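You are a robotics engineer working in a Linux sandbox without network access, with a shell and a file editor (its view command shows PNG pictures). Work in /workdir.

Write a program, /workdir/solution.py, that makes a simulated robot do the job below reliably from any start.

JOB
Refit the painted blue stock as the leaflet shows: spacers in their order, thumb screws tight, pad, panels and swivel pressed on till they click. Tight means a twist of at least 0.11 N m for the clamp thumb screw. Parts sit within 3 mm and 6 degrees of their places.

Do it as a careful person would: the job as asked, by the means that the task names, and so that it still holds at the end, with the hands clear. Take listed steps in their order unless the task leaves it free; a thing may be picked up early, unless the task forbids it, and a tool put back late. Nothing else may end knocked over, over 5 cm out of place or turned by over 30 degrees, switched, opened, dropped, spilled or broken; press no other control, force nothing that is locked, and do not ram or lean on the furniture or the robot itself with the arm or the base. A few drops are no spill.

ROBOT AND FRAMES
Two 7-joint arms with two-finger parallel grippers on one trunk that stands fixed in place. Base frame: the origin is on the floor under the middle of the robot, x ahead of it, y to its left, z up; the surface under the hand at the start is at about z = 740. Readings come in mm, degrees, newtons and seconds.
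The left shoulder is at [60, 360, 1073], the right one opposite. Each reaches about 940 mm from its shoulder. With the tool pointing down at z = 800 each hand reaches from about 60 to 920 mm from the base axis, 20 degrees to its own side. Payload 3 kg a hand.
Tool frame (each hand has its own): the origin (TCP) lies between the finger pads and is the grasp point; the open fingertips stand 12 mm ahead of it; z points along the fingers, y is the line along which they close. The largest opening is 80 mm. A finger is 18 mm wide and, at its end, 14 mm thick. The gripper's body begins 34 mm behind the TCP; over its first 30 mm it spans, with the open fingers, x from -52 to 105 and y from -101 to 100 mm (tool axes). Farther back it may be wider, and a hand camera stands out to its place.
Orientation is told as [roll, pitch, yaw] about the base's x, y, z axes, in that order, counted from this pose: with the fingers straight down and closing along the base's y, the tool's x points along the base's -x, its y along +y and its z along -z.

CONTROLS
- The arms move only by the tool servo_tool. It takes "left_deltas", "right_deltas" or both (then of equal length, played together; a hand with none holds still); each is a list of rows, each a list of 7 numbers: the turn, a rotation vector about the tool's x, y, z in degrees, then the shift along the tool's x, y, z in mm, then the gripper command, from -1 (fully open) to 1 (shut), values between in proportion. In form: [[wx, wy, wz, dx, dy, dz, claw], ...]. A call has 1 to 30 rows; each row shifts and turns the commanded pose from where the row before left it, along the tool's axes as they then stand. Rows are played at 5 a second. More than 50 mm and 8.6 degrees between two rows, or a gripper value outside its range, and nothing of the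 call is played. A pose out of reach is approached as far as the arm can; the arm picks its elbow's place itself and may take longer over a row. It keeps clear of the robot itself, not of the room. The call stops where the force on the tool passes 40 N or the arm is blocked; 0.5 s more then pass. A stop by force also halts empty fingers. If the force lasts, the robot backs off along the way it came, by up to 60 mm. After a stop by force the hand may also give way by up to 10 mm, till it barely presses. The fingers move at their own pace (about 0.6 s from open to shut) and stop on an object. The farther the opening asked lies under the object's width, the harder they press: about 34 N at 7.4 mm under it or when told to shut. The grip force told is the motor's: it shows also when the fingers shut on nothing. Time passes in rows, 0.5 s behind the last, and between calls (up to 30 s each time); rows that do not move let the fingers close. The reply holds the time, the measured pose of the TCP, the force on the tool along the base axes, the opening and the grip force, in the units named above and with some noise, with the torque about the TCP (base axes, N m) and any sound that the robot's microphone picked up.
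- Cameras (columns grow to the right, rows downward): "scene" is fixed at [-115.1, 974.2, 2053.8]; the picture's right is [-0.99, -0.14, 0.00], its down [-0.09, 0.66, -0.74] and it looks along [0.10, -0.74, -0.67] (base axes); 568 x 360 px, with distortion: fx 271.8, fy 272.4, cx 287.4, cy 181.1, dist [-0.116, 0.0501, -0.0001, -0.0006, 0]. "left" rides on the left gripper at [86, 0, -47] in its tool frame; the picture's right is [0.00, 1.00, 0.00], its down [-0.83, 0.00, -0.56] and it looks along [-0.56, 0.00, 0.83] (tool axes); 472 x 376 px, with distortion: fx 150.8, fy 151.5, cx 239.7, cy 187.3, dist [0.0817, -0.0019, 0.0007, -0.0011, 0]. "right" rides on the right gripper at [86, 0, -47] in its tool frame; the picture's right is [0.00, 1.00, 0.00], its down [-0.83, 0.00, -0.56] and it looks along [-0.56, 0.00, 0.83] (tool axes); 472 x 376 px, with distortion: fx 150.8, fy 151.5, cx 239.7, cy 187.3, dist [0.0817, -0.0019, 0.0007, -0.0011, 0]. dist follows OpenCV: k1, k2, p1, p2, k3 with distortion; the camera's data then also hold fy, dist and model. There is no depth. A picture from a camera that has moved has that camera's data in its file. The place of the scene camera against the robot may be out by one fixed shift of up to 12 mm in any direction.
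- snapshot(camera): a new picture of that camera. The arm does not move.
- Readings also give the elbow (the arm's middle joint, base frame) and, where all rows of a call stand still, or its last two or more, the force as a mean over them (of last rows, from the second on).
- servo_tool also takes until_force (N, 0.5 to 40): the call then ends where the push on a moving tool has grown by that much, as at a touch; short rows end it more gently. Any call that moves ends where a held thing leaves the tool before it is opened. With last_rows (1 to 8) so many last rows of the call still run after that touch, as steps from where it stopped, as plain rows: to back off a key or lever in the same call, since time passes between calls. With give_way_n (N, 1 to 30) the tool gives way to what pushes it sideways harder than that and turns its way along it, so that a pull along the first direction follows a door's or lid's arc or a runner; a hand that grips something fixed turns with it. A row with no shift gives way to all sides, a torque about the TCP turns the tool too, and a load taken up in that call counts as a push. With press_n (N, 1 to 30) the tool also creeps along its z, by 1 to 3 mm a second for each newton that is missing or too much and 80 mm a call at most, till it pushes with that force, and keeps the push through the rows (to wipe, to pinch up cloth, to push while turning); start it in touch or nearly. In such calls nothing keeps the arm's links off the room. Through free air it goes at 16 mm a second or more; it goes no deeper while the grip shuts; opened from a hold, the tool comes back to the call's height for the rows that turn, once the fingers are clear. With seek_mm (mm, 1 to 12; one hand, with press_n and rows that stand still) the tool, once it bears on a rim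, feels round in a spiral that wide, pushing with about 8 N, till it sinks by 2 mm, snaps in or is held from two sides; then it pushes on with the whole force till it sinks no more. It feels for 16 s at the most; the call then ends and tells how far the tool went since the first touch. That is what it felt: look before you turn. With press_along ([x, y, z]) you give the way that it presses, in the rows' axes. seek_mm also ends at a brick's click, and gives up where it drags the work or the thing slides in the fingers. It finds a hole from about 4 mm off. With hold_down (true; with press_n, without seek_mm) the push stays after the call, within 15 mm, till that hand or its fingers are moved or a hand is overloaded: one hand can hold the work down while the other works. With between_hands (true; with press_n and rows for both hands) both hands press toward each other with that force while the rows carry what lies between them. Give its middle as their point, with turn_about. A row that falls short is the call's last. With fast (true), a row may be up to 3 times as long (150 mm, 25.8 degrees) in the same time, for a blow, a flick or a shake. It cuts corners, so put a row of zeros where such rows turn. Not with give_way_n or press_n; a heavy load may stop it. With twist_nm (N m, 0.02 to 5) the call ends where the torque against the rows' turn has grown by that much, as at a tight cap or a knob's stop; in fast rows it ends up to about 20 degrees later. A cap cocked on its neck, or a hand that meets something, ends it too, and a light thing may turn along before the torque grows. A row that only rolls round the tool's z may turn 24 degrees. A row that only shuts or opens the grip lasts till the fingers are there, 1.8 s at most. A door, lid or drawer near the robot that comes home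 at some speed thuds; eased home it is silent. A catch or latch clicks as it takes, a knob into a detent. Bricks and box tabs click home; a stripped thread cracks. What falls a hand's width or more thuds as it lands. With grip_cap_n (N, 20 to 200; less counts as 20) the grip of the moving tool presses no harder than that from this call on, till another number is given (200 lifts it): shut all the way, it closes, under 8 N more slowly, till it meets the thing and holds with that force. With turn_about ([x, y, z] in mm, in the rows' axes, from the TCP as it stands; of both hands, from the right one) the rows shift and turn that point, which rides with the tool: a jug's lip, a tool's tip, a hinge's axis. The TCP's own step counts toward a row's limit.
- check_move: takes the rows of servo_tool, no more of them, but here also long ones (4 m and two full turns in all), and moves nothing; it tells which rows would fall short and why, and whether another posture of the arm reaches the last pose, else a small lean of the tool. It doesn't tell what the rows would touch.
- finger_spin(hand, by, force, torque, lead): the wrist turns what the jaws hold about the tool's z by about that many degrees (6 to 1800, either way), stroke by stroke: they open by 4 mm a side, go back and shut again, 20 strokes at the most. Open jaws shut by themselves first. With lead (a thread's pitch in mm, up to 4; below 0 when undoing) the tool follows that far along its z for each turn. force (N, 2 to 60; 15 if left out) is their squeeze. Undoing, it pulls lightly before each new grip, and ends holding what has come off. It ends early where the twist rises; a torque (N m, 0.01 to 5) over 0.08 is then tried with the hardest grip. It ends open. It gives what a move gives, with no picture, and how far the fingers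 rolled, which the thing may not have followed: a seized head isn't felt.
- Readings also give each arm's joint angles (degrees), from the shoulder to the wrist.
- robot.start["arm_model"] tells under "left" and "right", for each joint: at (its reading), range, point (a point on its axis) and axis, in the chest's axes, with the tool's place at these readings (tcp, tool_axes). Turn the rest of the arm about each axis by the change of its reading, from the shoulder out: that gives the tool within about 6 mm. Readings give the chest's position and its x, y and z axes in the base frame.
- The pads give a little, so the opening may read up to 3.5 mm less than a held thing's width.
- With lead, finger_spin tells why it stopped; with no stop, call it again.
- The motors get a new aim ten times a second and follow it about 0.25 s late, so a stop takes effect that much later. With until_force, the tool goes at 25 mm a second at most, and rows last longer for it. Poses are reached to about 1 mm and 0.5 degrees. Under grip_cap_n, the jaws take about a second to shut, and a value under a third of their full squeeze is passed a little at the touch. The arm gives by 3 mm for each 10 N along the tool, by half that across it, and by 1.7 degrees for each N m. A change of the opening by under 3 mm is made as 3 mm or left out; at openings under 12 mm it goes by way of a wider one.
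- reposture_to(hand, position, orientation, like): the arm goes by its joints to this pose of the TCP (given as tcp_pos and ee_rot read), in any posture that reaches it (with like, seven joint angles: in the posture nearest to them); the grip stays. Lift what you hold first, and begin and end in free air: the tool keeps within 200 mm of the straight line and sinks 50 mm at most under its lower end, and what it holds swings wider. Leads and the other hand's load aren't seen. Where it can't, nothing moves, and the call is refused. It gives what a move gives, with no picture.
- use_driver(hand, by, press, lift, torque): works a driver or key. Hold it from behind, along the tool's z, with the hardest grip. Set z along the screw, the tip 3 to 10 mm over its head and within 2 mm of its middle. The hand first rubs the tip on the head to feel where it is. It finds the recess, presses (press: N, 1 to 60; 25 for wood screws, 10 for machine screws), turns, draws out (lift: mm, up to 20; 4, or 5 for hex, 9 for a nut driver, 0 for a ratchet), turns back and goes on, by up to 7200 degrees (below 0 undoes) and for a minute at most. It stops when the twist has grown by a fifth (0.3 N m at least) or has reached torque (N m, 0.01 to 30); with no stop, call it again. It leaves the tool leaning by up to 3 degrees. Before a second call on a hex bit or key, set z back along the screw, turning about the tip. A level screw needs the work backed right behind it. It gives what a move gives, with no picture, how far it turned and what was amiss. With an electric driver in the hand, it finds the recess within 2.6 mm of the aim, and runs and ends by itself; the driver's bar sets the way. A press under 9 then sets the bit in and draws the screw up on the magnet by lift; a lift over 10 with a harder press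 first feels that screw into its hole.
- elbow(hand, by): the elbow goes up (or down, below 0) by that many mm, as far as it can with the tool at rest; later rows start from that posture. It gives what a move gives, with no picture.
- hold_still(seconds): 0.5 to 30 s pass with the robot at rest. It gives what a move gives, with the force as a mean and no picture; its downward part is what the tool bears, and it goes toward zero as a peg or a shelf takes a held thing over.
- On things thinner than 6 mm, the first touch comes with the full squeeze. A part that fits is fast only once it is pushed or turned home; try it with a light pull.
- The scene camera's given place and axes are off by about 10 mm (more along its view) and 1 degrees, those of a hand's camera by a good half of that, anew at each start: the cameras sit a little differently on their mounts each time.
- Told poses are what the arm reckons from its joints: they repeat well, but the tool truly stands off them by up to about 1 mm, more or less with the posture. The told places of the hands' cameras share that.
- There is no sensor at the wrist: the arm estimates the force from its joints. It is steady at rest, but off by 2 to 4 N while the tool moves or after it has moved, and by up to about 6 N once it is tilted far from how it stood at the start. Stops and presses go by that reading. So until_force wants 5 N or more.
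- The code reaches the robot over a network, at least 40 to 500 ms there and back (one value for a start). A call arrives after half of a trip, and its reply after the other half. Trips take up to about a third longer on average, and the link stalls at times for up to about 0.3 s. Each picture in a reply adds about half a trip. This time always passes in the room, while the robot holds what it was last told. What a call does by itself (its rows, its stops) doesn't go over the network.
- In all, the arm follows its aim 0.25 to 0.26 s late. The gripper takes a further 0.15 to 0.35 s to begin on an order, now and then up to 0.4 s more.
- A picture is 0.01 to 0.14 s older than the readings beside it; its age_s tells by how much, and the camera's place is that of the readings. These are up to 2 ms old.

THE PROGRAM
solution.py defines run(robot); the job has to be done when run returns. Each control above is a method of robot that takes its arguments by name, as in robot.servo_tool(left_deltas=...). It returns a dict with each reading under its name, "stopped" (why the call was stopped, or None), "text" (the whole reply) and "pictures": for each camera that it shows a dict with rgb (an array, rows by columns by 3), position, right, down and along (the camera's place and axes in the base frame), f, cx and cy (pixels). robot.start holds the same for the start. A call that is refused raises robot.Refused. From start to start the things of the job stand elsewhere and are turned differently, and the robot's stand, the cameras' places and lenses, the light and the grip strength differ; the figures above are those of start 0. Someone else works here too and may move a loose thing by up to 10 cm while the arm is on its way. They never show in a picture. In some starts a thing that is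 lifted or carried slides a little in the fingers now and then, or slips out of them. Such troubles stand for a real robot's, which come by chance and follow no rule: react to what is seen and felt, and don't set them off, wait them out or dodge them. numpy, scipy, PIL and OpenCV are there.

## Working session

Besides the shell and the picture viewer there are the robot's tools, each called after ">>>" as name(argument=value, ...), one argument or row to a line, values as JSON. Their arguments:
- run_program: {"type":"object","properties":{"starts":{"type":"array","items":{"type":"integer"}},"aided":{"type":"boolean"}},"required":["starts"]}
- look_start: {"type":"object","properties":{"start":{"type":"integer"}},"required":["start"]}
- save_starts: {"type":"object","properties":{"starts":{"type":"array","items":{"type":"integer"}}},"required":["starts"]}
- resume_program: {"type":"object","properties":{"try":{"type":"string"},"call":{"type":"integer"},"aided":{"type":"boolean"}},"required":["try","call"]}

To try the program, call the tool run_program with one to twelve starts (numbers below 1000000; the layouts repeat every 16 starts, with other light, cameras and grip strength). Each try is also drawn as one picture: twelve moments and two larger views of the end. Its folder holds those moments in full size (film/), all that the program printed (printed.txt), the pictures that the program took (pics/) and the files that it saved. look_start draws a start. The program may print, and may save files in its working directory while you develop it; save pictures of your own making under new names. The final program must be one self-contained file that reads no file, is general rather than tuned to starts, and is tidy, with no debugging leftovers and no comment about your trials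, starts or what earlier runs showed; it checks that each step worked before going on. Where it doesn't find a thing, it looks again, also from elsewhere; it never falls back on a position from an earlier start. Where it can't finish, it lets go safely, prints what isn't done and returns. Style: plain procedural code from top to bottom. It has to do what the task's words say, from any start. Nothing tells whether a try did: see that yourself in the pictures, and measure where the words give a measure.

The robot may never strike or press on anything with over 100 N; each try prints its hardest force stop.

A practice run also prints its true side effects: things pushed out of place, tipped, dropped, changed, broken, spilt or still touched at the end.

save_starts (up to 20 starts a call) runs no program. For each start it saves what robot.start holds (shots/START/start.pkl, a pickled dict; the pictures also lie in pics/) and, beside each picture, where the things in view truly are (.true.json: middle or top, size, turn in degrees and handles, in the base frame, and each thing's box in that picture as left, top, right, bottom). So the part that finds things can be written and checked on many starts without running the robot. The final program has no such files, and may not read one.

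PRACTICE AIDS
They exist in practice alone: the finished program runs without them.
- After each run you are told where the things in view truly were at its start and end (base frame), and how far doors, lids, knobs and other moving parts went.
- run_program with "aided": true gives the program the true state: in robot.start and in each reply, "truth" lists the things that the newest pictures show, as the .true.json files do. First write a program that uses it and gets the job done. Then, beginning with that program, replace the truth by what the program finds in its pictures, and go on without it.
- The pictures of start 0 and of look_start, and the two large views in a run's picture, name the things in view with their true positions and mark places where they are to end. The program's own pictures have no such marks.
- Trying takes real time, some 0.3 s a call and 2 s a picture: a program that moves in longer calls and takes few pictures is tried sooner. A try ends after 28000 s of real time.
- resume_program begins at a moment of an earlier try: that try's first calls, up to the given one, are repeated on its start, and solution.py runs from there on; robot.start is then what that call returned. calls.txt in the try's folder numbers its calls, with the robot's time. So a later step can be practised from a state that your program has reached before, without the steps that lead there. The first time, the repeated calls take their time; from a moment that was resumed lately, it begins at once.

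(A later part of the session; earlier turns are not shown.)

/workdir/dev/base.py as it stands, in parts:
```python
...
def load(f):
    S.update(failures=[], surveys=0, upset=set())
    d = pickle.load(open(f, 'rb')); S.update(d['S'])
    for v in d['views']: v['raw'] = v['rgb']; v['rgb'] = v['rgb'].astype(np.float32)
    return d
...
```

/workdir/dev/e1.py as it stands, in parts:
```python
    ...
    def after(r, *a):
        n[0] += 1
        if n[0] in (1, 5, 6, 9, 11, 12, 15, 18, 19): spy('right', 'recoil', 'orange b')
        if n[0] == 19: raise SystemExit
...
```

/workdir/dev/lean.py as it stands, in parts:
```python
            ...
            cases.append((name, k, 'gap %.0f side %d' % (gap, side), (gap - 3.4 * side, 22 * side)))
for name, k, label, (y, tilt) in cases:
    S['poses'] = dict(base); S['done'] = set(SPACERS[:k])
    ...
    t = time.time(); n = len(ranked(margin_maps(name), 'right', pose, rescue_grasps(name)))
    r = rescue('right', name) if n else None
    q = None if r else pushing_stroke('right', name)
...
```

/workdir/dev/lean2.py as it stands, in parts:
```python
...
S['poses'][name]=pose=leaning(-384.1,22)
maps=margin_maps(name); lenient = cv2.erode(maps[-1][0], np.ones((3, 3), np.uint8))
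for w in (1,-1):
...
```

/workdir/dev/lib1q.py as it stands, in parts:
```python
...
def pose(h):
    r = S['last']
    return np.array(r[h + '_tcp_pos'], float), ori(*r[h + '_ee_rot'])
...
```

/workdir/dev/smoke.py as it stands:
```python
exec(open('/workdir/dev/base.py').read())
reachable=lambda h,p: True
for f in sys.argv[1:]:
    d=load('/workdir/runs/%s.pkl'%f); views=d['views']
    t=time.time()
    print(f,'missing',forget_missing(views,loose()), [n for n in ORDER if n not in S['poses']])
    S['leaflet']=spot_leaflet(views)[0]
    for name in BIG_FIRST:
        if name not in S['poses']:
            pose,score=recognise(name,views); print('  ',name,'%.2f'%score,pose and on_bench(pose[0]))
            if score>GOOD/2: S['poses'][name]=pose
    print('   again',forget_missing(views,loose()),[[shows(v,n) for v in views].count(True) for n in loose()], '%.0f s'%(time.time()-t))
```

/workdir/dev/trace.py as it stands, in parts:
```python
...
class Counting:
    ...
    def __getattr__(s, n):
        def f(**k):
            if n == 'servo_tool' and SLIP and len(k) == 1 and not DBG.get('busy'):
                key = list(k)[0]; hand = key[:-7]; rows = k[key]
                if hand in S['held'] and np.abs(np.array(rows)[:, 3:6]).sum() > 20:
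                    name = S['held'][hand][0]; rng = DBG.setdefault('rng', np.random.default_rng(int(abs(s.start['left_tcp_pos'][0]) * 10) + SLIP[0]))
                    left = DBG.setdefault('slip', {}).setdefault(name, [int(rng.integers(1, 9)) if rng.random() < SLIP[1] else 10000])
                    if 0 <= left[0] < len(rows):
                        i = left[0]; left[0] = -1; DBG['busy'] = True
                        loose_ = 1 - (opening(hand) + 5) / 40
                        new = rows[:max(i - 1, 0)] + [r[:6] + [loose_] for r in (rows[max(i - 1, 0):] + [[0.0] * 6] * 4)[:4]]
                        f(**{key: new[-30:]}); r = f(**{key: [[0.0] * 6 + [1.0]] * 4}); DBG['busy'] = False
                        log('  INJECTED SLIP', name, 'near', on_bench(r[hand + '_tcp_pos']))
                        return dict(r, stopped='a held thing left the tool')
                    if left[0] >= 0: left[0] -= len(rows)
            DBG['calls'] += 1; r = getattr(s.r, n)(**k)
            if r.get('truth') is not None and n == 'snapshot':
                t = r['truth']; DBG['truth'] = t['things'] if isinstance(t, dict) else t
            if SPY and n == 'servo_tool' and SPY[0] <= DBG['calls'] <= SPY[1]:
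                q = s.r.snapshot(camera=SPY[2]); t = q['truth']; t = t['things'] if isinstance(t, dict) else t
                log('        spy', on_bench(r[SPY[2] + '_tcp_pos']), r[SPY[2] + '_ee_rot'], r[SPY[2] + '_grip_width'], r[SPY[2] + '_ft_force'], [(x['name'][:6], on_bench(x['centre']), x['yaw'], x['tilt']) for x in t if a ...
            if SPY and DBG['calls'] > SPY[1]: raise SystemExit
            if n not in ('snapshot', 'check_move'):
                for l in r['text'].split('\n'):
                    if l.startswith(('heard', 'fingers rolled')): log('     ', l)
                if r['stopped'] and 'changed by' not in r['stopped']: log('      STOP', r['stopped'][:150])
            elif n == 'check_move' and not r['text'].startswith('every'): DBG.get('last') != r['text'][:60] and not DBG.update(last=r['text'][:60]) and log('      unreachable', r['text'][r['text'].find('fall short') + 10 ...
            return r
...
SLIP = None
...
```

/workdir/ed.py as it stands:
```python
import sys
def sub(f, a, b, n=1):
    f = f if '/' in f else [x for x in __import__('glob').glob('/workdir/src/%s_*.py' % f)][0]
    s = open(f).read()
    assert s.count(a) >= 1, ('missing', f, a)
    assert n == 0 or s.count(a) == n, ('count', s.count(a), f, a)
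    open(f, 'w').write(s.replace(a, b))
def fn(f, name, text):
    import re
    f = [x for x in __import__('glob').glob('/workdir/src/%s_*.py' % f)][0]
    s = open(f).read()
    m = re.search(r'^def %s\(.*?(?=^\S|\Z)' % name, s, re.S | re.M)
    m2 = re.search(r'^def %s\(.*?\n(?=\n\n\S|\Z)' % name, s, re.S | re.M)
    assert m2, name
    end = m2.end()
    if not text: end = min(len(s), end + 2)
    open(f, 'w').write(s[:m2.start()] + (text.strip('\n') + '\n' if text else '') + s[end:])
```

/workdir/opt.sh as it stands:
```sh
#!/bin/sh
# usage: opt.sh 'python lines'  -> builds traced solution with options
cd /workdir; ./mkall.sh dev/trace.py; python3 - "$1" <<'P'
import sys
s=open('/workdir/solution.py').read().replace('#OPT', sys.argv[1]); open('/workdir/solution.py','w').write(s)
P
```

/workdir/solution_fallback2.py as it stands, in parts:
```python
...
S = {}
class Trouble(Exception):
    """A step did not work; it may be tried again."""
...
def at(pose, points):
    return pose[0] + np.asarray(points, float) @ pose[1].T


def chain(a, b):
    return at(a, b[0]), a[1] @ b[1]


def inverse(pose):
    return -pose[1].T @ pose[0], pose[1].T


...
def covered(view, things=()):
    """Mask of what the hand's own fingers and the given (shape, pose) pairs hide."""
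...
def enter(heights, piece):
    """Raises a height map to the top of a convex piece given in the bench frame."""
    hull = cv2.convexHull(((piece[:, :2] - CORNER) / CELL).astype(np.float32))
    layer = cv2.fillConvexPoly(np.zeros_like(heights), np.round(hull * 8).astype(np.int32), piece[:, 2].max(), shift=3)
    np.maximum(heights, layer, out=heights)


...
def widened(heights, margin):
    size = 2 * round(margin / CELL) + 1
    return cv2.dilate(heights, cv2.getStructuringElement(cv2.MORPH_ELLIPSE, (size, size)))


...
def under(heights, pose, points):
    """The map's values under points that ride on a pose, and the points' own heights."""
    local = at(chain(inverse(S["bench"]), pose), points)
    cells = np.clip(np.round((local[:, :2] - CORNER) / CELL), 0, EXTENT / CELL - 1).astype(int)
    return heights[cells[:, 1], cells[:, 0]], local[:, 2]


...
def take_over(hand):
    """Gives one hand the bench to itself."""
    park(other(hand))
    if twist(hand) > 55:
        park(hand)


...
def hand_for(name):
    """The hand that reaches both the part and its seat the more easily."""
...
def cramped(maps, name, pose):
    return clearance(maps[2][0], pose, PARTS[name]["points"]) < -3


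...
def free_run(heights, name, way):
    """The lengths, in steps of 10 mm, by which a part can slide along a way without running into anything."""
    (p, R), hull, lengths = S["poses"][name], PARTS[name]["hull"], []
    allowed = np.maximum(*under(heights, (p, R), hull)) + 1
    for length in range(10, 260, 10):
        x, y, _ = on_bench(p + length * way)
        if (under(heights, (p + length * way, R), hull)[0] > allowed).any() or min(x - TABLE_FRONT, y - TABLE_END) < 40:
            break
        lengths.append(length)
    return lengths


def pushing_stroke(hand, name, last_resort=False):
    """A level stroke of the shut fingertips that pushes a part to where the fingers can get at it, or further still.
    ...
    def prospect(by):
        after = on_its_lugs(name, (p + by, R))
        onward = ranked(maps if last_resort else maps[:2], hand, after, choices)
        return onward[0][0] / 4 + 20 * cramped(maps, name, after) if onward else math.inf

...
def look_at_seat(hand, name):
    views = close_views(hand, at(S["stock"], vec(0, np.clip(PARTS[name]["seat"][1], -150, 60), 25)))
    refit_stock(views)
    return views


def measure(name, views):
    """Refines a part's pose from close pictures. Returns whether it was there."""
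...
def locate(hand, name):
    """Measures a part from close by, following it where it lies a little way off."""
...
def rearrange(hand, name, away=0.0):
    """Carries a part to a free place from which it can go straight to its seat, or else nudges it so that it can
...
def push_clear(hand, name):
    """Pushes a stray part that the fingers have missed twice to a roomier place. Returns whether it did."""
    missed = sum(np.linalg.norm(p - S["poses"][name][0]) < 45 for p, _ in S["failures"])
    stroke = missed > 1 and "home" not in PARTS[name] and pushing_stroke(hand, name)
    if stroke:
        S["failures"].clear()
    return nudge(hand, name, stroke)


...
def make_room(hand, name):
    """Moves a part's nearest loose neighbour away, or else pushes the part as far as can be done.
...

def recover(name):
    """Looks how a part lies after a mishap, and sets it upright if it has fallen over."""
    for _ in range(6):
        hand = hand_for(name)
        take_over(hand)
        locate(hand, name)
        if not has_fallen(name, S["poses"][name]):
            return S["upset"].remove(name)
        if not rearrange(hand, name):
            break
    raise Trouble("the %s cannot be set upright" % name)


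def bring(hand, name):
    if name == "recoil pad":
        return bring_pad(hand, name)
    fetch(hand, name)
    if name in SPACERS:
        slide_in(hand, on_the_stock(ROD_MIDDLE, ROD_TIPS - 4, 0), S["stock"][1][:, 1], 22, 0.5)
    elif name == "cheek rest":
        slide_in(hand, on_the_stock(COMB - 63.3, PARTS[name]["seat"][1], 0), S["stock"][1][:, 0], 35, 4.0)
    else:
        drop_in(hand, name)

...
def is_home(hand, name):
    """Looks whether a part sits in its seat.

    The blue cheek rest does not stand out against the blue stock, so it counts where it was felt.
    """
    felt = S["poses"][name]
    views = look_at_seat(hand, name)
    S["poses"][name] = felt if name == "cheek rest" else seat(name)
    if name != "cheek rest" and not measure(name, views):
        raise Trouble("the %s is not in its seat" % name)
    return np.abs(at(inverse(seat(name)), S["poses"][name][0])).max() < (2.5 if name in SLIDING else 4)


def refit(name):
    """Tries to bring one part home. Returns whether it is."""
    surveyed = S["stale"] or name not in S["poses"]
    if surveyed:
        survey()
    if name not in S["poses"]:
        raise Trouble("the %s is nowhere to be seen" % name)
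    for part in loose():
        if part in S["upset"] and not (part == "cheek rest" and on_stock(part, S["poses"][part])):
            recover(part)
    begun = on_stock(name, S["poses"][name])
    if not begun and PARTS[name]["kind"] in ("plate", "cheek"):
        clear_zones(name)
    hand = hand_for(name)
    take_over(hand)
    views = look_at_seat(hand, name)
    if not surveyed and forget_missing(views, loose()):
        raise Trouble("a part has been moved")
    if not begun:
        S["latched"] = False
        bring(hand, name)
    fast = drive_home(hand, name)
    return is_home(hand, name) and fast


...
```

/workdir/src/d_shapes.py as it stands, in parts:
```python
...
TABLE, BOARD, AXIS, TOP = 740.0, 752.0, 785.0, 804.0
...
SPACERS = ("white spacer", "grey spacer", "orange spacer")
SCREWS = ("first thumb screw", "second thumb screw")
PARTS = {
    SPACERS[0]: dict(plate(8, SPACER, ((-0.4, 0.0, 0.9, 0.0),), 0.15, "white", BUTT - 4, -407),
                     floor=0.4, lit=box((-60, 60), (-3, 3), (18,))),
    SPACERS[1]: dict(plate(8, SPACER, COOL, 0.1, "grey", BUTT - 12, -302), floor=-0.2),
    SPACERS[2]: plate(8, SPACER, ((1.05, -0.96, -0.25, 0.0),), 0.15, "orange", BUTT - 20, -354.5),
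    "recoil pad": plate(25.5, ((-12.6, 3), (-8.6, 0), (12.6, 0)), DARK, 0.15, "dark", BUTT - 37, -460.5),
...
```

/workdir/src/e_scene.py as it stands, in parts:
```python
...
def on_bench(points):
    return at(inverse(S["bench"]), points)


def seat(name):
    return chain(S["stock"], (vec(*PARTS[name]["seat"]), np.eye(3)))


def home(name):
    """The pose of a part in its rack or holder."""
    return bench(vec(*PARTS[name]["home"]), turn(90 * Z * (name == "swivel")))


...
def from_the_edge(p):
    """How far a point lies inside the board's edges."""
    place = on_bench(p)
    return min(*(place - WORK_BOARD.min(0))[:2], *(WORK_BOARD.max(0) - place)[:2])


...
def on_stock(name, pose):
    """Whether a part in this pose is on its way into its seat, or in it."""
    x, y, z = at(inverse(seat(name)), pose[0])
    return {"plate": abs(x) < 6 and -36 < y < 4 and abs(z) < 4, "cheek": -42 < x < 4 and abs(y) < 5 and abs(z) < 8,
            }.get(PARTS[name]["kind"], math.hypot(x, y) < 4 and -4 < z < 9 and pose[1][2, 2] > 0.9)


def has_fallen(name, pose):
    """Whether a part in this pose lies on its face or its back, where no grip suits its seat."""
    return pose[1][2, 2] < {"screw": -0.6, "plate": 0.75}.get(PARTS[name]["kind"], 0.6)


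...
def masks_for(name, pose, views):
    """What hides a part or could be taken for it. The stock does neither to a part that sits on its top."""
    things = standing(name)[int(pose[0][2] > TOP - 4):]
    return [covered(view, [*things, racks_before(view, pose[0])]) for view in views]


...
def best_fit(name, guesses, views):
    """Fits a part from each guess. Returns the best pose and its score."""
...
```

```bash
cd /workdir && cat > dev/pl3.py <<'E'
exec(open('/workdir/dev/base.py').read())
L=[e for e in pickle.load(open('dev/plates.pkl','rb')) if abs(e[2]['tilt']-90)<5][int(sys.argv[1])::2]
new=racks_before; E={0:[],1:[]}; t0=time.time()
for f,name,t in L:
    if time.time()-t0>400: break
    d=load(f); r=[]
    for k in (0,1):
        racks_before=new if k else (lambda v,p:(dict(pieces=[]),S['bench']))
        S['upset']=set(); S['poses'][name]=d['guesses'][0]
        ok=measure(name,d['views']); r.append((S['poses'][name][0]-t['centre']).round(1) if ok else np.full(3,99.)); E[k].append(r[-1])
    if np.abs(r[0]-r[1]).max()>2.5 or np.abs(r[1]).max()>5: print(f[5:-4],name[:5],on_bench(t['centre']).round(),*r,flush=True)
print(len(E[0]),[np.median(np.abs(E[k]),0) for k in (0,1)])
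E
(timeout 500 python3 dev/pl3.py 0 > /tmp/f3.txt 2>&1 &); timeout 500 python3 dev/pl3.py 1; sleep 15; cat /tmp/f3.txt
```

```text
050_start8/fit034 white [   8. -408.  771.] [-39.6  -0.2   0. ] [-25.4  -0.    0.1]
051_start3/fit025 white [   9. -407.  771.] [99. 99. 99.] [-7.1 -0.7  0.4]
069_start38/fit043 white [   3. -258.  771.] [99. 99. 99.] [99. 99. 99.]
069_start48/fit037 white [   8. -326.  771.] [99. 99. 99.] [99. 99. 99.]
069_start48/fit092 orang [-180. -356.  771.] [99. 99. 99.] [99. 99. 99.]
069_start49/fit088 grey  [   7. -267.  771.] [99. 99. 99.] [99. 99. 99.]
069_start50/fit083 orang [  36. -356.  771.] [99. 99. 99.] [99. 99. 99.]
069_start51/fit075 grey  [   6. -233.  771.] [99. 99. 99.] [99. 99. 99.]
076_start53/fit034 white [   7. -407.  771.] [99. 99. 99.] [-4.  -0.3  0.3]
076_start58/fit045 white [   5. -407.  771.] [99. 99. 99.] [52.4  0.1  0.5]
076_start59/fit032 white [   9. -332.  771.] [99. 99. 99.] [99. 99. 99.]
076_start59/fit089 recoi [   7. -325.  771.] [ 0.3 -8.2 -1.6] [15.  -8.1 -1. ]
076_start60/fit054 orang [   3. -233.  771.] [99. 99. 99.] [99. 99. 99.]
248 [array([0.7, 0.7, 0.7]), array([0.7, 0.7, 0.7])]
051_start13/fit035 grey  [   9. -301.  771.] [-1.   1.   0.8] [99. 99. 99.]
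053_start26/fit067 orang [   8. -324.  771.] [99. 99. 99.] [99. 99. 99.]
069_start38/fit028 white [  10. -407.  771.] [99. 99. 99.] [99. 99. 99.]
069_start50/fit106 orang [   3. -215.  771.] [99. 99. 99.] [99. 99. 99.]
069_start52/fit074 grey  [  -3. -274.  771.] [99. 99. 99.] [99. 99. 99.]
069_start52/fit108 orang [ -60. -353.  771.] [99. 99. 99.] [99. 99. 99.]
071_start49/fit008 orang [ -58. -355.  771.] [99. 99. 99.] [99. 99. 99.]
076_start59/fit056 grey  [   9. -277.  771.] [99. 99. 99.] [99. 99. 99.]
081_start83/fit062 grey  [ 18. 196. 771.] [99. 99. 99.] [99. 99. 99.]
083_start83/fit009 grey  [-140.  121.  771.] [99. 99. 99.] [99. 99. 99.]
248 [array([0.7, 0.7, 0.6]), array([0.7, 0.7, 0.6])]
```

```bash
cd /workdir && python3 - <<'E'
exec(open('ed.py').read())
sub('e','''    return [covered(view, [*things, racks_before(view, pose[0])]) for view in views]''','''    return [covered(view, things + [racks_before(view, pose[0])] * (name in S["upset"])) for view in views]''')
sub('f','''    lenient = cv2.erode(maps[-1][0], np.ones((3, 3), np.uint8))''','''    lenient = cv2.erode(maps[-1][0], np.ones((5, 5) if name in SPACERS else (3, 3), np.uint8))''')
sub('h','''    missed = sum(np.linalg.norm(p - S["poses"][name][0]) < 45 for p, _ in S["failures"])
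    stroke = missed > 1 and "home" not in PARTS[name] and pushing_stroke(hand, name)''','''    place = S["poses"][name][0]
    missed = sum(np.linalg.norm(p - place) < 65 for p, _ in S["failures"])
    at_home = "home" in PARTS[name] and np.linalg.norm(place - home(name)[0]) < 10
    stroke = missed > 1 and not at_home and pushing_stroke(hand, name)''')
fn('j','recover','''
def recover(name):
    """Looks how a part lies after a mishap, and sets it upright if it has fallen over.

    The blue cheek rest does not stand out against the blue stock: unless it is seen elsewhere, it is where it was felt.
    """
    felt = S["poses"][name]
    if name == "cheek rest" and on_stock(name, felt):
        hand = hand_for(name)
        take_over(hand)
        if not measure(name, look_at_seat(hand, name)) or on_stock(name, S["poses"][name]):
            S["poses"][name] = felt
            return S["upset"].remove(name)
    for _ in range(6):
        hand = hand_for(name)
        take_over(hand)
        locate(hand, name)
        if not has_fallen(name, S["poses"][name]):
            return S["upset"].remove(name)
        if not (push_clear(hand, name) or rearrange(hand, name) or make_room(hand, name)):
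            break
    raise Trouble("the %s cannot be set upright" % name)
''')
sub('j','''        if part in S["upset"] and not (part == "cheek rest" and on_stock(part, S["poses"][part])):''','''        if part in S["upset"]:''')
sub('j','''    """Looks whether a part sits in its seat.

    The blue cheek rest does not stand out against the blue stock, so it counts where it was felt.
    """''','''    """Looks whether a part sits in its seat; the cheek rest counts where it was felt."""''')
E
cat > dev/ck2.py <<'E'
exec(open('/workdir/dev/base.py').read())
# the cheek rest in its seat or on its way in: would an upset re-measure move it off the stock?
n=0
for run in sorted(glob.glob('runs/08[4-9]_*'))[:30]:
    for f in sorted(glob.glob(run+'/fit*.pkl')):
        d=pickle.load(open(f,'rb'))
        if d['name']!=SCREWS[0] or 'cheek rest' not in d['S']['done'] or not on_bench_ok(d) : continue
        d=load(f); S['upset']={'cheek rest'}; S['done']=S['done']-{'cheek rest'}; S['poses']['cheek rest']=seat('cheek rest')
        ok=measure('cheek rest',d['views']); p=S['poses'].get('cheek rest')
        print(f[5:-4], ok, ok and (on_stock('cheek rest',p), at(inverse(seat('cheek rest')),p[0]).round(), '%.2f'%best_fit('cheek rest',[p],d['views'])[1]),flush=True); break
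E
sed -i 's/^n=0/def on_bench_ok(d):\n    S.update(d["S"]); return on_stock(SCREWS[0], d["guesses"][0])/' dev/ck2.py; timeout 500 python3 dev/ck2.py
```

```text
084_start85/fit097 True (np.True_, array([-2., -0., -7.]), '0.81')
084_start86/fit096 True (np.True_, array([-1.,  0., -7.]), '0.79')
084_start87/fit108 True (np.True_, array([ 2., -1.,  4.]), '0.71')
084_start88/fit111 True (np.False_, array([ -2.,   0., -11.]), '0.31')
084_start89/fit097 True (np.True_, array([ 2., -1.,  4.]), '0.70')
084_start91/fit112 True (np.False_, array([ -1.,   0., -10.]), '0.80')
084_start92/fit097 True (np.True_, array([-2., -0., -7.]), '0.80')
084_start93/fit155 True (np.True_, array([-2.,  0., -1.]), '0.71')
084_start94/fit097 True (np.False_, array([-2., -0., -9.]), '0.19')
084_start95/fit107 True (np.True_, array([-2., -0., -1.]), '0.83')
084_start96/fit097 True (np.True_, array([ 3., -1.,  4.]), '0.71')
087_start104/fit101 True (np.True_, array([-2., -0., -0.]), '0.77')
087_start105/fit114 True (np.True_, array([-1., -0.,  1.]), '0.68')
087_start106/fit102 True (np.True_, array([-2., -1., -8.]), '0.77')
087_start107/fit087 True (np.True_, array([-2.,  0., -0.]), '0.79')
087_start109/fit092 True (np.True_, array([-1., -0., -8.]), '0.79')
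087_start110/fit097 True (np.True_, array([-1., -0., -7.]), '0.80')
087_start111/fit092 True (np.True_, array([-2., -1., -7.]), '0.80')
087_start116/fit101 True (np.True_, array([-2., -0., -0.]), '0.74')
087_start119/fit151 True (np.True_, array([ 2., -0.,  4.]), '0.71')
087_start97/fit096 True (np.True_, array([-2., -0., -0.]), '0.76')
087_start98/fit102 True (np.True_, array([-1., -0., -0.]), '0.79')
087_start99/fit092 True (np.True_, array([-2.,  0., -1.]), '0.82')
```

```bash
cd /workdir && python3 - <<'E'
exec(open('ed.py').read())
fn('e','on_stock','''
def on_stock(name, pose):
    """Whether a part in this pose is on its way into its seat, or in it."""
    (x, y, z), R = chain(inverse(seat(name)), pose)
    if PARTS[name]["kind"] == "plate":
        return abs(x) < 6 and -36 < y < 4 and abs(z) < 4
    if PARTS[name]["kind"] == "cheek":
        return -42 < x < 6 and abs(y) < 5 and abs(z) < 13 and R[0, 0] > 0.9
    return math.hypot(x, y) < 4 and -4 < z < 9 and R[2, 2] > 0.9
''')
E
sed -i 's/^for name, k, label, (y, tilt) in cases:/cases += [("white spacer", 0, "upright by grey", (-310, 90)), ("white spacer", 0, "upright by orange", (-362.5, 90)), ("white spacer", 0, "steep", (-379, 38)), ("white spacer", 0, "steep", (-330, -38)), ("white spacer", 0, "steep", (-435, 38))]\nfor name, k, label, (y, tilt) in cases:/' dev/lean.py
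sed -i "s/    r = rescue('right', name) if n else None/    r = rescue('right', name) if n and tilt != 90 else direct_grasp('right', name) if tilt == 90 else None/" dev/lean.py
timeout 550 python3 dev/lean.py | cut -c1-170
```

```text
white spacer gap -433 side -1 top at y -413 z 773 grasps 0 rescue False push (array([ -77.  , -425.88,  776.79]), array([70.  ,  0.05,  0.  ])) 5 s
white spacer gap -381 side 1 top at y -401 z 773 grasps 0 rescue False push (array([ -77. , -378.1,  766. ]), array([70.  ,  0.05,  0.  ])) 6 s
white spacer gap -381 side -1 top at y -361 z 773 grasps 0 rescue False push (array([ -77. , -377.3,  766. ]), array([70.  ,  0.05,  0.  ])) 4 s
white spacer gap -328 side 1 top at y -348 z 773 grasps 0 rescue False push (array([ -76.16, -329.53,  777.19]), array([70.  ,  0.05,  0.  ])) 3 s
white spacer gap -328 side -1 top at y -308 z 773 grasps 0 rescue False push (array([ -76.16, -326.87,  777.16]), array([70.  ,  0.05,  0.  ])) 3 s
white spacer gap -276 side 1 top at y -296 z 773 grasps 0 rescue False push (array([ -77. , -273.1,  766. ]), array([70.  ,  0.05,  0.  ])) 16 s
grey spacer gap -328 side 1 top at y -348 z 773 grasps 0 rescue False push (array([ -77. , -331.6,  766. ]), array([70.  ,  0.05,  0.  ])) 4 s
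grey spacer gap -328 side -1 top at y -308 z 773 grasps 0 rescue False push (array([ -76.16, -326.87,  777.16]), array([70.  ,  0.05,  0.  ])) 6 s
grey spacer gap -276 side 1 top at y -296 z 773 grasps 8 rescue True push None 2 s
orange spacer gap -381 side 1 top at y -401 z 773 grasps 51 rescue True push None 2 s
orange spacer gap -381 side -1 top at y -361 z 773 grasps 41 rescue True push None 3 s
orange spacer gap -328 side 1 top at y -348 z 773 grasps 51 rescue True push None 2 s
orange spacer gap -328 side -1 top at y -308 z 773 grasps 51 rescue True push None 4 s
orange spacer gap -276 side 1 top at y -296 z 773 grasps 8 rescue True push None 2 s
white spacer upright by grey top at y -314 z 790 grasps 0 rescue False push None 1 s
white spacer upright by orange top at y -366 z 790 grasps 0 rescue False push None 3 s
white spacer steep top at y -392 z 782 grasps 0 rescue False push (array([ -84., -379.,  778.]), array([100.  ,   0.06,   0.  ])) 4 s
white spacer steep top at y -317 z 782 grasps 0 rescue False push None 2 s
white spacer steep top at y -448 z 782 grasps 0 rescue False push None 0 s
```

```bash
cd /workdir && python3 - <<'E'
exec(open('ed.py').read())
sub('f','''np.ones((5, 5) if name in SPACERS else (3, 3), np.uint8))''','''np.ones((3, 3), np.uint8))''')
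sub('f','''    """The lengths, in steps of 10 mm, by which a part can slide along a way without running into anything."""
    (p, R), hull, lengths = S["poses"][name], PARTS[name]["hull"], []
    allowed = np.maximum(*under(heights, (p, R), hull)) + 1
''','''    """The lengths, in steps of 10 mm, by which a part can slide along a way without running into anything.

    What the map shows within the part's own outline cannot be in its way.
    """
    (p, R), hull, lengths, outline = S["poses"][name], PARTS[name]["hull"], [], np.zeros_like(heights)
    allowed = np.maximum(*under(heights, (p, R), hull)) + 1
    enter(outline, on_bench(at((p, R), hull)))
    heights = np.where(widened(outline, 2) > 0, TABLE, heights)
''')
E
timeout 550 python3 dev/lean.py | cut -c1-170 | grep -v "^orange\|^grey"
```

```text
white spacer gap -433 side -1 top at y -413 z 773 grasps 0 rescue False push (array([ -77.  , -425.88,  776.79]), array([70.  ,  0.05,  0.  ])) 7 s
white spacer gap -381 side 1 top at y -401 z 773 grasps 0 rescue False push (array([ -77. , -378.1,  766. ]), array([70.  ,  0.05,  0.  ])) 7 s
white spacer gap -381 side -1 top at y -361 z 773 grasps 0 rescue False push (array([ -77. , -377.3,  766. ]), array([70.  ,  0.05,  0.  ])) 3 s
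white spacer gap -328 side 1 top at y -348 z 773 grasps 0 rescue False push (array([ -76.16, -329.53,  777.19]), array([70.  ,  0.05,  0.  ])) 3 s
white spacer gap -328 side -1 top at y -308 z 773 grasps 0 rescue False push (array([ -76.16, -326.87,  777.16]), array([70.  ,  0.05,  0.  ])) 3 s
white spacer gap -276 side 1 top at y -296 z 773 grasps 0 rescue False push (array([ -77. , -273.1,  766. ]), array([70.  ,  0.05,  0.  ])) 14 s
white spacer upright by grey top at y -314 z 790 grasps 0 rescue False push (array([ -84.  , -316.  ,  783.25]), array([100.  ,   0.06,   0.  ])) 2 s
white spacer upright by orange top at y -366 z 790 grasps 0 rescue False push (array([ -84.  , -368.5 ,  783.25]), array([100.  ,   0.06,   0.  ])) 4 s
white spacer steep top at y -392 z 782 grasps 0 rescue False push (array([ -84., -379.,  778.]), array([100.  ,   0.06,   0.  ])) 4 s
white spacer steep top at y -317 z 782 grasps 0 rescue False push (array([ -84., -330.,  778.]), array([100.  ,   0.06,   0.  ])) 2 s
white spacer steep top at y -448 z 782 grasps 0 rescue False push (array([ -83.97, -435.  ,  771.46]), array([100.  ,   0.06,   0.  ])) 2 s
```

```bash
cd /workdir && python3 - <<'E'
exec(open('ed.py').read())
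sub('f','''        return onward[0][0] / 4 + 20 * cramped(maps, name, after) if onward else math.inf''','''        trouble = 20 * cramped(maps, name, after) + 8 * (abs(from_the_edge(after[0])) < 20)
        return onward[0][0] / 4 + trouble if onward else math.inf''')
sub('/workdir/dev/trace.py','int(rng.integers(1, 9)) if','int(rng.integers(1, SLIP[2] if len(SLIP) > 2 else 9)) if')
E
./opt.sh "MAXTRY=7; ORDER=ORDER[:4]; SLIP=(3,0.8,5)"; python3 dev/smoke.py 057_start35/survey021 2>&1 | tail -2
```

```text
   second thumb screw 0.33 [128.41 142.93 754.01]
   again False [1, 1, 1, 0, 1, 2, 1, 2, 2, 2] 6 s
```

>>> run_program(
  starts=[212,213,214,215,216,217,218,219],
  aided=true,
)

```text
start 212: the program ran to its end; ended at 952 s after 922 calls; force stops 0; side effects: none; picture: runs/091_start212/film.png
truly, at the start (base frame, mm): white butt spacer middle [585.0, -214.0, 771.0], turned 0.0 degrees; grey butt spacer middle [585.0, -109.0, 771.0], turned 0.0 degrees; orange butt spacer middle [585.0, -162.0, 771.0], turned 0.0 degrees; blue cheek rest middle [413.0, 1.0, 771.0], turned 151.0 degrees; black recoil pad middle [585.0, -268.0, 771.0], turned 0.0 degrees; clamp thumb screw middle [513.0, 422.0, 766.0], turned -32.0 degrees; clamp thumb screw middle [501.0, 502.0, 766.0], turned -54.0 degrees; carbon side panel middle [698.0, 448.0, 755.0], turned 47.0 degrees; push button swivel middle [419.0, 395.0, 784.0], turned 0.0 degrees; blue butt stock middle [576.0, 193.0, 785.0], turned -90.0 degrees; beige work board middle [530.0, 120.0, 764.0], turned -90.0 degrees; stock leaflet middle [844.0, 108.0, 873.0], turned -87.0 degrees; wooden rod handle middle [810.0, 595.0, 811.0], turned -90.0 degrees
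truly, at the end (base frame, mm): white butt spacer middle [577.0, 23.0, 784.0], turned 0.0 degrees; grey butt spacer middle [577.0, 15.0, 784.0], turned 0.0 degrees; orange butt spacer middle [577.0, 7.0, 784.0], turned 0.0 degrees; blue cheek rest middle [454.0, 113.0, 771.0], turned 0.0 degrees; black recoil pad middle [578.0, -10.0, 785.0], turned 0.0 degrees; clamp thumb screw middle [513.0, 423.0, 766.0], turned -32.0 degrees; clamp thumb screw middle [502.0, 502.0, 766.0], turned -54.0 degrees; carbon side panel middle [698.0, 448.0, 755.0], turned 47.0 degrees; push button swivel middle [419.0, 396.0, 784.0], turned 0.0 degrees; blue butt stock middle [576.0, 195.0, 785.0], turned -90.0 degrees; beige work board middle [530.0, 121.0, 764.0], turned -90.0 degrees; stock leaflet middle [844.0, 108.0, 873.0], turned -87.0 degrees
trying again: the cheek rest has slipped
trying again: the white spacer has slipped
trying again: the white spacer is not where it was
trying again: the grey spacer has slipped
trying again: the orange spacer has slipped
trying again: the recoil pad has slipped
done

start 213: the program ran to its end; ended at 517 s after 494 calls; force stops 0; side effects: painted screw0 on the floor; picture: runs/091_start213/film.png
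truly, at the start (base frame, mm): white butt spacer middle [685.0, -264.0, 771.0], turned 0.0 degrees; grey butt spacer middle [685.0, -159.0, 771.0], turned 0.0 degrees; orange butt spacer middle [685.0, -212.0, 771.0], turned 0.0 degrees; blue cheek rest middle [523.0, -3.0, 771.0], turned 88.0 degrees; black recoil pad middle [685.0, -318.0, 771.0], turned 0.0 degrees; clamp thumb screw middle [492.0, 499.0, 766.0], turned -131.0 degrees; clamp thumb screw middle [573.0, 384.0, 762.0], turned -104.0 degrees; carbon side panel middle [697.0, 355.0, 760.0], turned 167.0 degrees; rubber grip panel middle [795.0, 322.0, 750.0], turned -1.0 degrees; push button swivel middle [519.0, 345.0, 784.0], turned 0.0 degrees; blue butt stock middle [676.0, 143.0, 785.0], turned -90.0 degrees; beige work board middle [630.0, 70.0, 764.0], turned -90.0 degrees; stock leaflet middle [926.0, 48.0, 873.0], turned -97.0 degrees
truly, at the end (base frame, mm): white butt spacer middle [685.0, -264.0, 771.0], turned 0.0 degrees; grey butt spacer middle [685.0, -159.0, 771.0], turned 0.0 degrees; orange butt spacer middle [685.0, -212.0, 771.0], turned 0.0 degrees; blue cheek rest middle [523.0, -3.0, 771.0], turned 88.0 degrees; black recoil pad middle [685.0, -318.0, 771.0], turned 0.0 degrees; clamp thumb screw middle [573.0, 384.0, 762.0], turned -104.0 degrees; carbon side panel middle [697.0, 355.0, 760.0], turned 167.0 degrees; rubber grip panel middle [795.0, 322.0, 750.0], turned -1.0 degrees; push button swivel middle [519.0, 345.0, 784.0], turned 0.0 degrees; blue butt stock middle [676.0, 143.0, 785.0], turned -90.0 degrees; beige work board middle [630.0, 70.0, 764.0], turned -90.0 degrees; stock leaflet middle [926.0, 48.0, 873.0], turned -97.0 degrees
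trying again: the first thumb screw has slipped
trying again: the first thumb screw is not where it was
trying again: the first thumb screw is not where it was
trying again: the first thumb screw is not where it was
trying again: the first thumb screw is not where it was
trying again: the first thumb screw is not where it was
trying again: the first thumb screw is not where it was
trying again: the first thumb screw is not where it was

start 214: the program ran to its end; ended at 1217 s after 1181 calls; force stops 0; side effects: none; picture: runs/091_start214/film.png
truly, at the start (base frame, mm): white butt spacer middle [635.0, -214.0, 771.0], turned 0.0 degrees; grey butt spacer middle [635.0, -109.0, 771.0], turned 0.0 degrees; orange butt spacer middle [635.0, -162.0, 771.0], turned 0.0 degrees; blue cheek rest middle [465.0, 3.0, 771.0], turned -140.0 degrees; black recoil pad middle [635.0, -268.0, 771.0], turned 0.0 degrees; clamp thumb screw middle [613.0, 409.0, 765.0], turned 114.0 degrees; clamp thumb screw middle [459.0, 283.0, 765.0], turned -36.0 degrees; carbon side panel middle [740.0, 429.0, 755.0], turned -118.0 degrees; rubber grip panel middle [412.0, 457.0, 750.0], turned 168.0 degrees; push button swivel middle [469.0, 395.0, 784.0], turned 0.0 degrees; blue butt stock middle [626.0, 192.0, 785.0], turned -90.0 degrees; beige work board middle [580.0, 120.0, 764.0], turned -90.0 degrees
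truly, at the end (base frame, mm): white butt spacer middle [628.0, 24.0, 784.0], turned 0.0 degrees; grey butt spacer middle [628.0, 16.0, 784.0], turned 0.0 degrees; orange butt spacer middle [628.0, 8.0, 784.0], turned 0.0 degrees; blue cheek rest middle [505.0, 114.0, 771.0], turned 0.0 degrees; black recoil pad middle [628.0, -10.0, 785.0], turned 0.0 degrees; clamp thumb screw middle [615.0, 412.0, 766.0], turned 25.0 degrees; clamp thumb screw middle [460.0, 285.0, 766.0], turned 51.0 degrees; carbon side panel middle [740.0, 430.0, 755.0], turned -119.0 degrees; rubber grip panel middle [411.0, 458.0, 750.0], turned 171.0 degrees; push button swivel middle [470.0, 396.0, 784.0], turned 0.0 degrees; blue butt stock middle [627.0, 195.0, 785.0], turned -90.0 degrees; beige work board middle [580.0, 121.0, 764.0], turned -90.0 degrees; stock leaflet middle [938.0, 143.0, 873.0], turned -104.0 degrees
trying again: the cheek rest has slipped
trying again: the white spacer has slipped
trying again: the white spacer is not where it was
trying again: the white spacer did not find its holes
trying again: the orange spacer has slipped
trying again: the recoil pad has slipped
done

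start 215: the program ran to its end; ended at 942 s after 731 calls; force stops 0; side effects: none; picture: runs/091_start215/film.png
truly, at the start (base frame, mm): white butt spacer middle [685.0, -314.0, 771.0], turned 0.0 degrees; grey butt spacer middle [685.0, -209.0, 771.0], turned 0.0 degrees; orange butt spacer middle [685.0, -262.0, 771.0], turned 0.0 degrees; blue cheek rest middle [539.0, 49.0, 771.0], turned 92.0 degrees; black recoil pad middle [685.0, -368.0, 771.0], turned 0.0 degrees; clamp thumb screw middle [767.0, 289.0, 765.0], turned -115.0 degrees; clamp thumb screw middle [503.0, 224.0, 765.0], turned 75.0 degrees; carbon side panel middle [769.0, 380.0, 757.0], turned -49.0 degrees; rubber grip panel middle [559.0, 407.0, 762.0], turned -12.0 degrees; push button swivel middle [519.0, 295.0, 784.0], turned 0.0 degrees; blue butt stock middle [676.0, 93.0, 785.0], turned -90.0 degrees; beige work board middle [630.0, 20.0, 764.0], turned -90.0 degrees; stock leaflet middle [926.0, 100.0, 873.0], turned -87.0 degrees
truly, at the end (base frame, mm): white butt spacer middle [678.0, -77.0, 784.0], turned 0.0 degrees; grey butt spacer middle [678.0, -85.0, 784.0], turned 0.0 degrees; orange butt spacer middle [678.0, -93.0, 784.0], turned 0.0 degrees; blue cheek rest middle [540.0, 49.0, 771.0], turned 92.0 degrees; black recoil pad middle [678.0, -110.0, 785.0], turned 0.0 degrees; clamp thumb screw middle [765.0, 290.0, 766.0], turned 156.0 degrees; clamp thumb screw middle [501.0, 225.0, 766.0], turned 164.0 degrees; carbon side panel middle [770.0, 381.0, 756.0], turned -49.0 degrees; rubber grip panel middle [559.0, 407.0, 762.0], turned -12.0 degrees; push button swivel middle [519.0, 296.0, 784.0], turned 0.0 degrees; blue butt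 stock middle [676.0, 95.0, 785.0], turned -90.0 degrees; beige work board middle [630.0, 21.0, 764.0], turned -90.0 degrees; stock leaflet middle [926.0, 100.0, 873.0], turned -87.0 degrees
trying again: the white spacer has slipped
trying again: the white spacer is not where it was
trying again: the grey spacer has slipped
trying again: the orange spacer has slipped
trying again: the recoil pad has slipped
done

start 216: the program ran to its end; ended at 505 s after 506 calls; force stops 0; side effects: painted screw1 on the floor; picture: runs/091_start216/film.png
truly, at the start (base frame, mm): white butt spacer middle [535.0, -214.0, 771.0], turned 0.0 degrees; grey butt spacer middle [535.0, -109.0, 771.0], turned 0.0 degrees; orange butt spacer middle [535.0, -162.0, 771.0], turned 0.0 degrees; blue cheek rest middle [367.0, -49.0, 771.0], turned 85.0 degrees; black recoil pad middle [535.0, -268.0, 771.0], turned 0.0 degrees; clamp thumb screw middle [370.0, 358.0, 765.0], turned -5.0 degrees; clamp thumb screw middle [335.0, 214.0, 765.0], turned -55.0 degrees; carbon side panel middle [536.0, 502.0, 764.0], turned -140.0 degrees; rubber grip panel middle [321.0, 278.0, 756.0], turned 91.0 degrees; push button swivel middle [369.0, 395.0, 784.0], turned 0.0 degrees; blue butt stock middle [526.0, 193.0, 785.0], turned -90.0 degrees; beige work board middle [480.0, 120.0, 764.0], turned -90.0 degrees; stock leaflet middle [805.0, 180.0, 873.0], turned -101.0 degrees
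truly, at the end (base frame, mm): white butt spacer middle [535.0, -214.0, 771.0], turned 0.0 degrees; grey butt spacer middle [535.0, -109.0, 771.0], turned 0.0 degrees; orange butt spacer middle [535.0, -162.0, 771.0], turned 0.0 degrees; black recoil pad middle [535.0, -268.0, 771.0], turned 0.0 degrees; clamp thumb screw middle [370.0, 358.0, 765.0], turned 34.0 degrees; carbon side panel middle [536.0, 502.0, 764.0], turned -140.0 degrees; rubber grip panel middle [321.0, 278.0, 756.0], turned 91.0 degrees; wooden rod handle middle [760.0, 595.0, 811.0], turned -90.0 degrees; square oil bottle middle [800.0, 665.0, 792.0], turned -90.0 degrees; stock leaflet middle [805.0, 180.0, 873.0], turned -101.0 degrees; yellow spout cap middle [710.0, 665.0, 772.0], turned -90.0 degrees; brass rod guide middle [615.0, 645.0, 767.0], turned -90.0 degrees; square solvent bottle middle [800.0, 745.0, 795.0], turned -90.0 degrees; red spout cap middle [710.0, 745.0, 772.0], turned -90.0 degrees; patch tin middle [615.0, 740.0, 767.0], turned -90.0 degrees; blue butt stock middle [526.0, 193.0, 785.0], turned -90.0 degrees
trying again: the second thumb screw has slipped
trying again: the second thumb screw is not where it was
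trying again: the second thumb screw is not where it was
trying again: the second thumb screw is not where it was
trying again: the second thumb screw is not where it was
trying again: the second thumb screw is not where it was
trying again: the second thumb screw is not where it was
trying again: the second thumb screw is not where it was

start 217: the program ran to its end; ended at 1210 s after 910 calls; force stops 0; side effects: none; picture: runs/091_start217/film.png
truly, at the start (base frame, mm): white butt spacer middle [685.0, -364.0, 771.0], turned 0.0 degrees; grey butt spacer middle [685.0, -259.0, 771.0], turned 0.0 degrees; orange butt spacer middle [685.0, -312.0, 771.0], turned 0.0 degrees; blue cheek rest middle [503.0, -278.0, 771.0], turned -100.0 degrees; black recoil pad middle [685.0, -418.0, 771.0], turned 0.0 degrees; clamp thumb screw middle [647.0, 414.0, 753.0], turned -7.0 degrees; clamp thumb screw middle [470.0, 36.0, 754.0], turned 132.0 degrees; carbon side panel middle [780.0, 280.0, 755.0], turned 31.0 degrees; rubber grip panel middle [482.0, 393.0, 757.0], turned -21.0 degrees; push button swivel middle [519.0, 245.0, 784.0], turned 0.0 degrees; blue butt stock middle [676.0, 43.0, 785.0], turned -90.0 degrees; beige work board middle [630.0, -30.0, 764.0], turned -90.0 degrees
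truly, at the end (base frame, mm): white butt spacer middle [678.0, -127.0, 784.0], turned 0.0 degrees; grey butt spacer middle [678.0, -135.0, 784.0], turned 0.0 degrees; orange butt spacer middle [679.0, -143.0, 784.0], turned 0.0 degrees; blue cheek rest middle [560.0, -38.0, 771.0], turned -90.0 degrees; black recoil pad middle [679.0, -160.0, 785.0], turned 0.0 degrees; carbon side panel middle [781.0, 280.0, 755.0], turned 32.0 degrees; push button swivel middle [519.0, 246.0, 784.0], turned 0.0 degrees; blue butt stock middle [677.0, 45.0, 785.0], turned -90.0 degrees; beige work board middle [630.0, -29.0, 764.0], turned -90.0 degrees; stock leaflet middle [963.0, -43.0, 873.0], turned -95.0 degrees
trying again: the first thumb screw has slipped
trying again: the cheek rest has slipped
trying again: the white spacer has slipped
trying again: the grey spacer has slipped
trying again: the orange spacer has slipped
trying again: the recoil pad has slipped
done

start 218: the program ran to its end; ended at 1173 s after 999 calls; force stops 0; side effects: none; picture: runs/091_start218/film.png
truly, at the start (base frame, mm): white butt spacer middle [685.0, -264.0, 771.0], turned 0.0 degrees; grey butt spacer middle [685.0, -159.0, 771.0], turned 0.0 degrees; orange butt spacer middle [685.0, -212.0, 771.0], turned 0.0 degrees; blue cheek rest middle [505.0, -42.0, 771.0], turned 41.0 degrees; black recoil pad middle [685.0, -318.0, 771.0], turned 0.0 degrees; clamp thumb screw middle [477.0, 475.0, 765.0], turned -105.0 degrees; clamp thumb screw middle [579.0, 106.0, 765.0], turned 53.0 degrees; carbon side panel middle [789.0, 401.0, 755.0], turned -163.0 degrees; rubber grip panel middle [554.0, 252.0, 762.0], turned 21.0 degrees; push button swivel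 middle [519.0, 345.0, 784.0], turned 0.0 degrees; blue butt stock middle [676.0, 142.0, 785.0], turned -90.0 degrees; beige work board middle [630.0, 70.0, 764.0], turned -90.0 degrees
truly, at the end (base frame, mm): white butt spacer middle [678.0, -27.0, 784.0], turned 0.0 degrees; grey butt spacer middle [679.0, -35.0, 784.0], turned -180.0 degrees; orange butt spacer middle [679.0, -43.0, 784.0], turned 0.0 degrees; blue cheek rest middle [557.0, 65.0, 771.0], turned 0.0 degrees; black recoil pad middle [679.0, -60.0, 785.0], turned 0.0 degrees; carbon side panel middle [790.0, 402.0, 755.0], turned -164.0 degrees; rubber grip panel middle [554.0, 253.0, 762.0], turned 21.0 degrees; push button swivel middle [520.0, 346.0, 784.0], turned 0.0 degrees; blue butt stock middle [677.0, 145.0, 785.0], turned -90.0 degrees; beige work board middle [630.0, 71.0, 764.0], turned -90.0 degrees; stock leaflet middle [933.0, -2.0, 873.0], turned -93.0 degrees
trying again: the first thumb screw has slipped
trying again: the second thumb screw has been moved
trying again: the cheek rest has slipped
trying again: the cheek rest has slipped
trying again: the grey spacer has slipped
trying again: the orange spacer has slipped
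done

start 219: the program ran to its end; ended at 825 s after 654 calls; force stops 0; side effects: none; picture: runs/091_start219/film.png
truly, at the start (base frame, mm): white butt spacer middle [585.0, -364.0, 771.0], turned 0.0 degrees; grey butt spacer middle [585.0, -259.0, 771.0], turned 0.0 degrees; orange butt spacer middle [585.0, -312.0, 771.0], turned 0.0 degrees; blue cheek rest middle [432.0, -436.0, 771.0], turned 103.0 degrees; black recoil pad middle [585.0, -418.0, 771.0], turned 0.0 degrees; clamp thumb screw middle [526.0, 247.0, 765.0], turned 147.0 degrees; clamp thumb screw middle [481.0, 343.0, 761.0], turned 156.0 degrees; carbon side panel middle [415.0, 144.0, 760.0], turned -77.0 degrees; rubber grip panel middle [662.0, 319.0, 763.0], turned -47.0 degrees; push button swivel middle [419.0, 245.0, 784.0], turned 0.0 degrees; blue butt stock middle [576.0, 42.0, 785.0], turned -90.0 degrees; beige work board middle [530.0, -30.0, 764.0], turned -90.0 degrees; stock leaflet middle [870.0, 2.0, 873.0], turned -108.0 degrees
truly, at the end (base frame, mm): white butt spacer middle [577.0, -127.0, 784.0], turned 0.0 degrees; grey butt spacer middle [578.0, -135.0, 784.0], turned 0.0 degrees; orange butt spacer middle [578.0, -143.0, 784.0], turned 0.0 degrees; blue cheek rest middle [432.0, -435.0, 771.0], turned 103.0 degrees; black recoil pad middle [578.0, -160.0, 785.0], turned 0.0 degrees; clamp thumb screw middle [527.0, 249.0, 766.0], turned 60.0 degrees; clamp thumb screw middle [481.0, 343.0, 762.0], turned 156.0 degrees; carbon side panel middle [415.0, 145.0, 760.0], turned -77.0 degrees; rubber grip panel middle [663.0, 320.0, 763.0], turned -45.0 degrees; push button swivel middle [419.0, 246.0, 784.0], turned 0.0 degrees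; blue butt stock middle [576.0, 45.0, 785.0], turned -90.0 degrees; beige work board middle [530.0, -29.0, 764.0], turned -90.0 degrees; stock leaflet middle [870.0, 2.0, 873.0], turned -108.0 degrees
trying again: the white spacer has slipped
trying again: the grey spacer has slipped
trying again: the recoil pad has slipped
done
```

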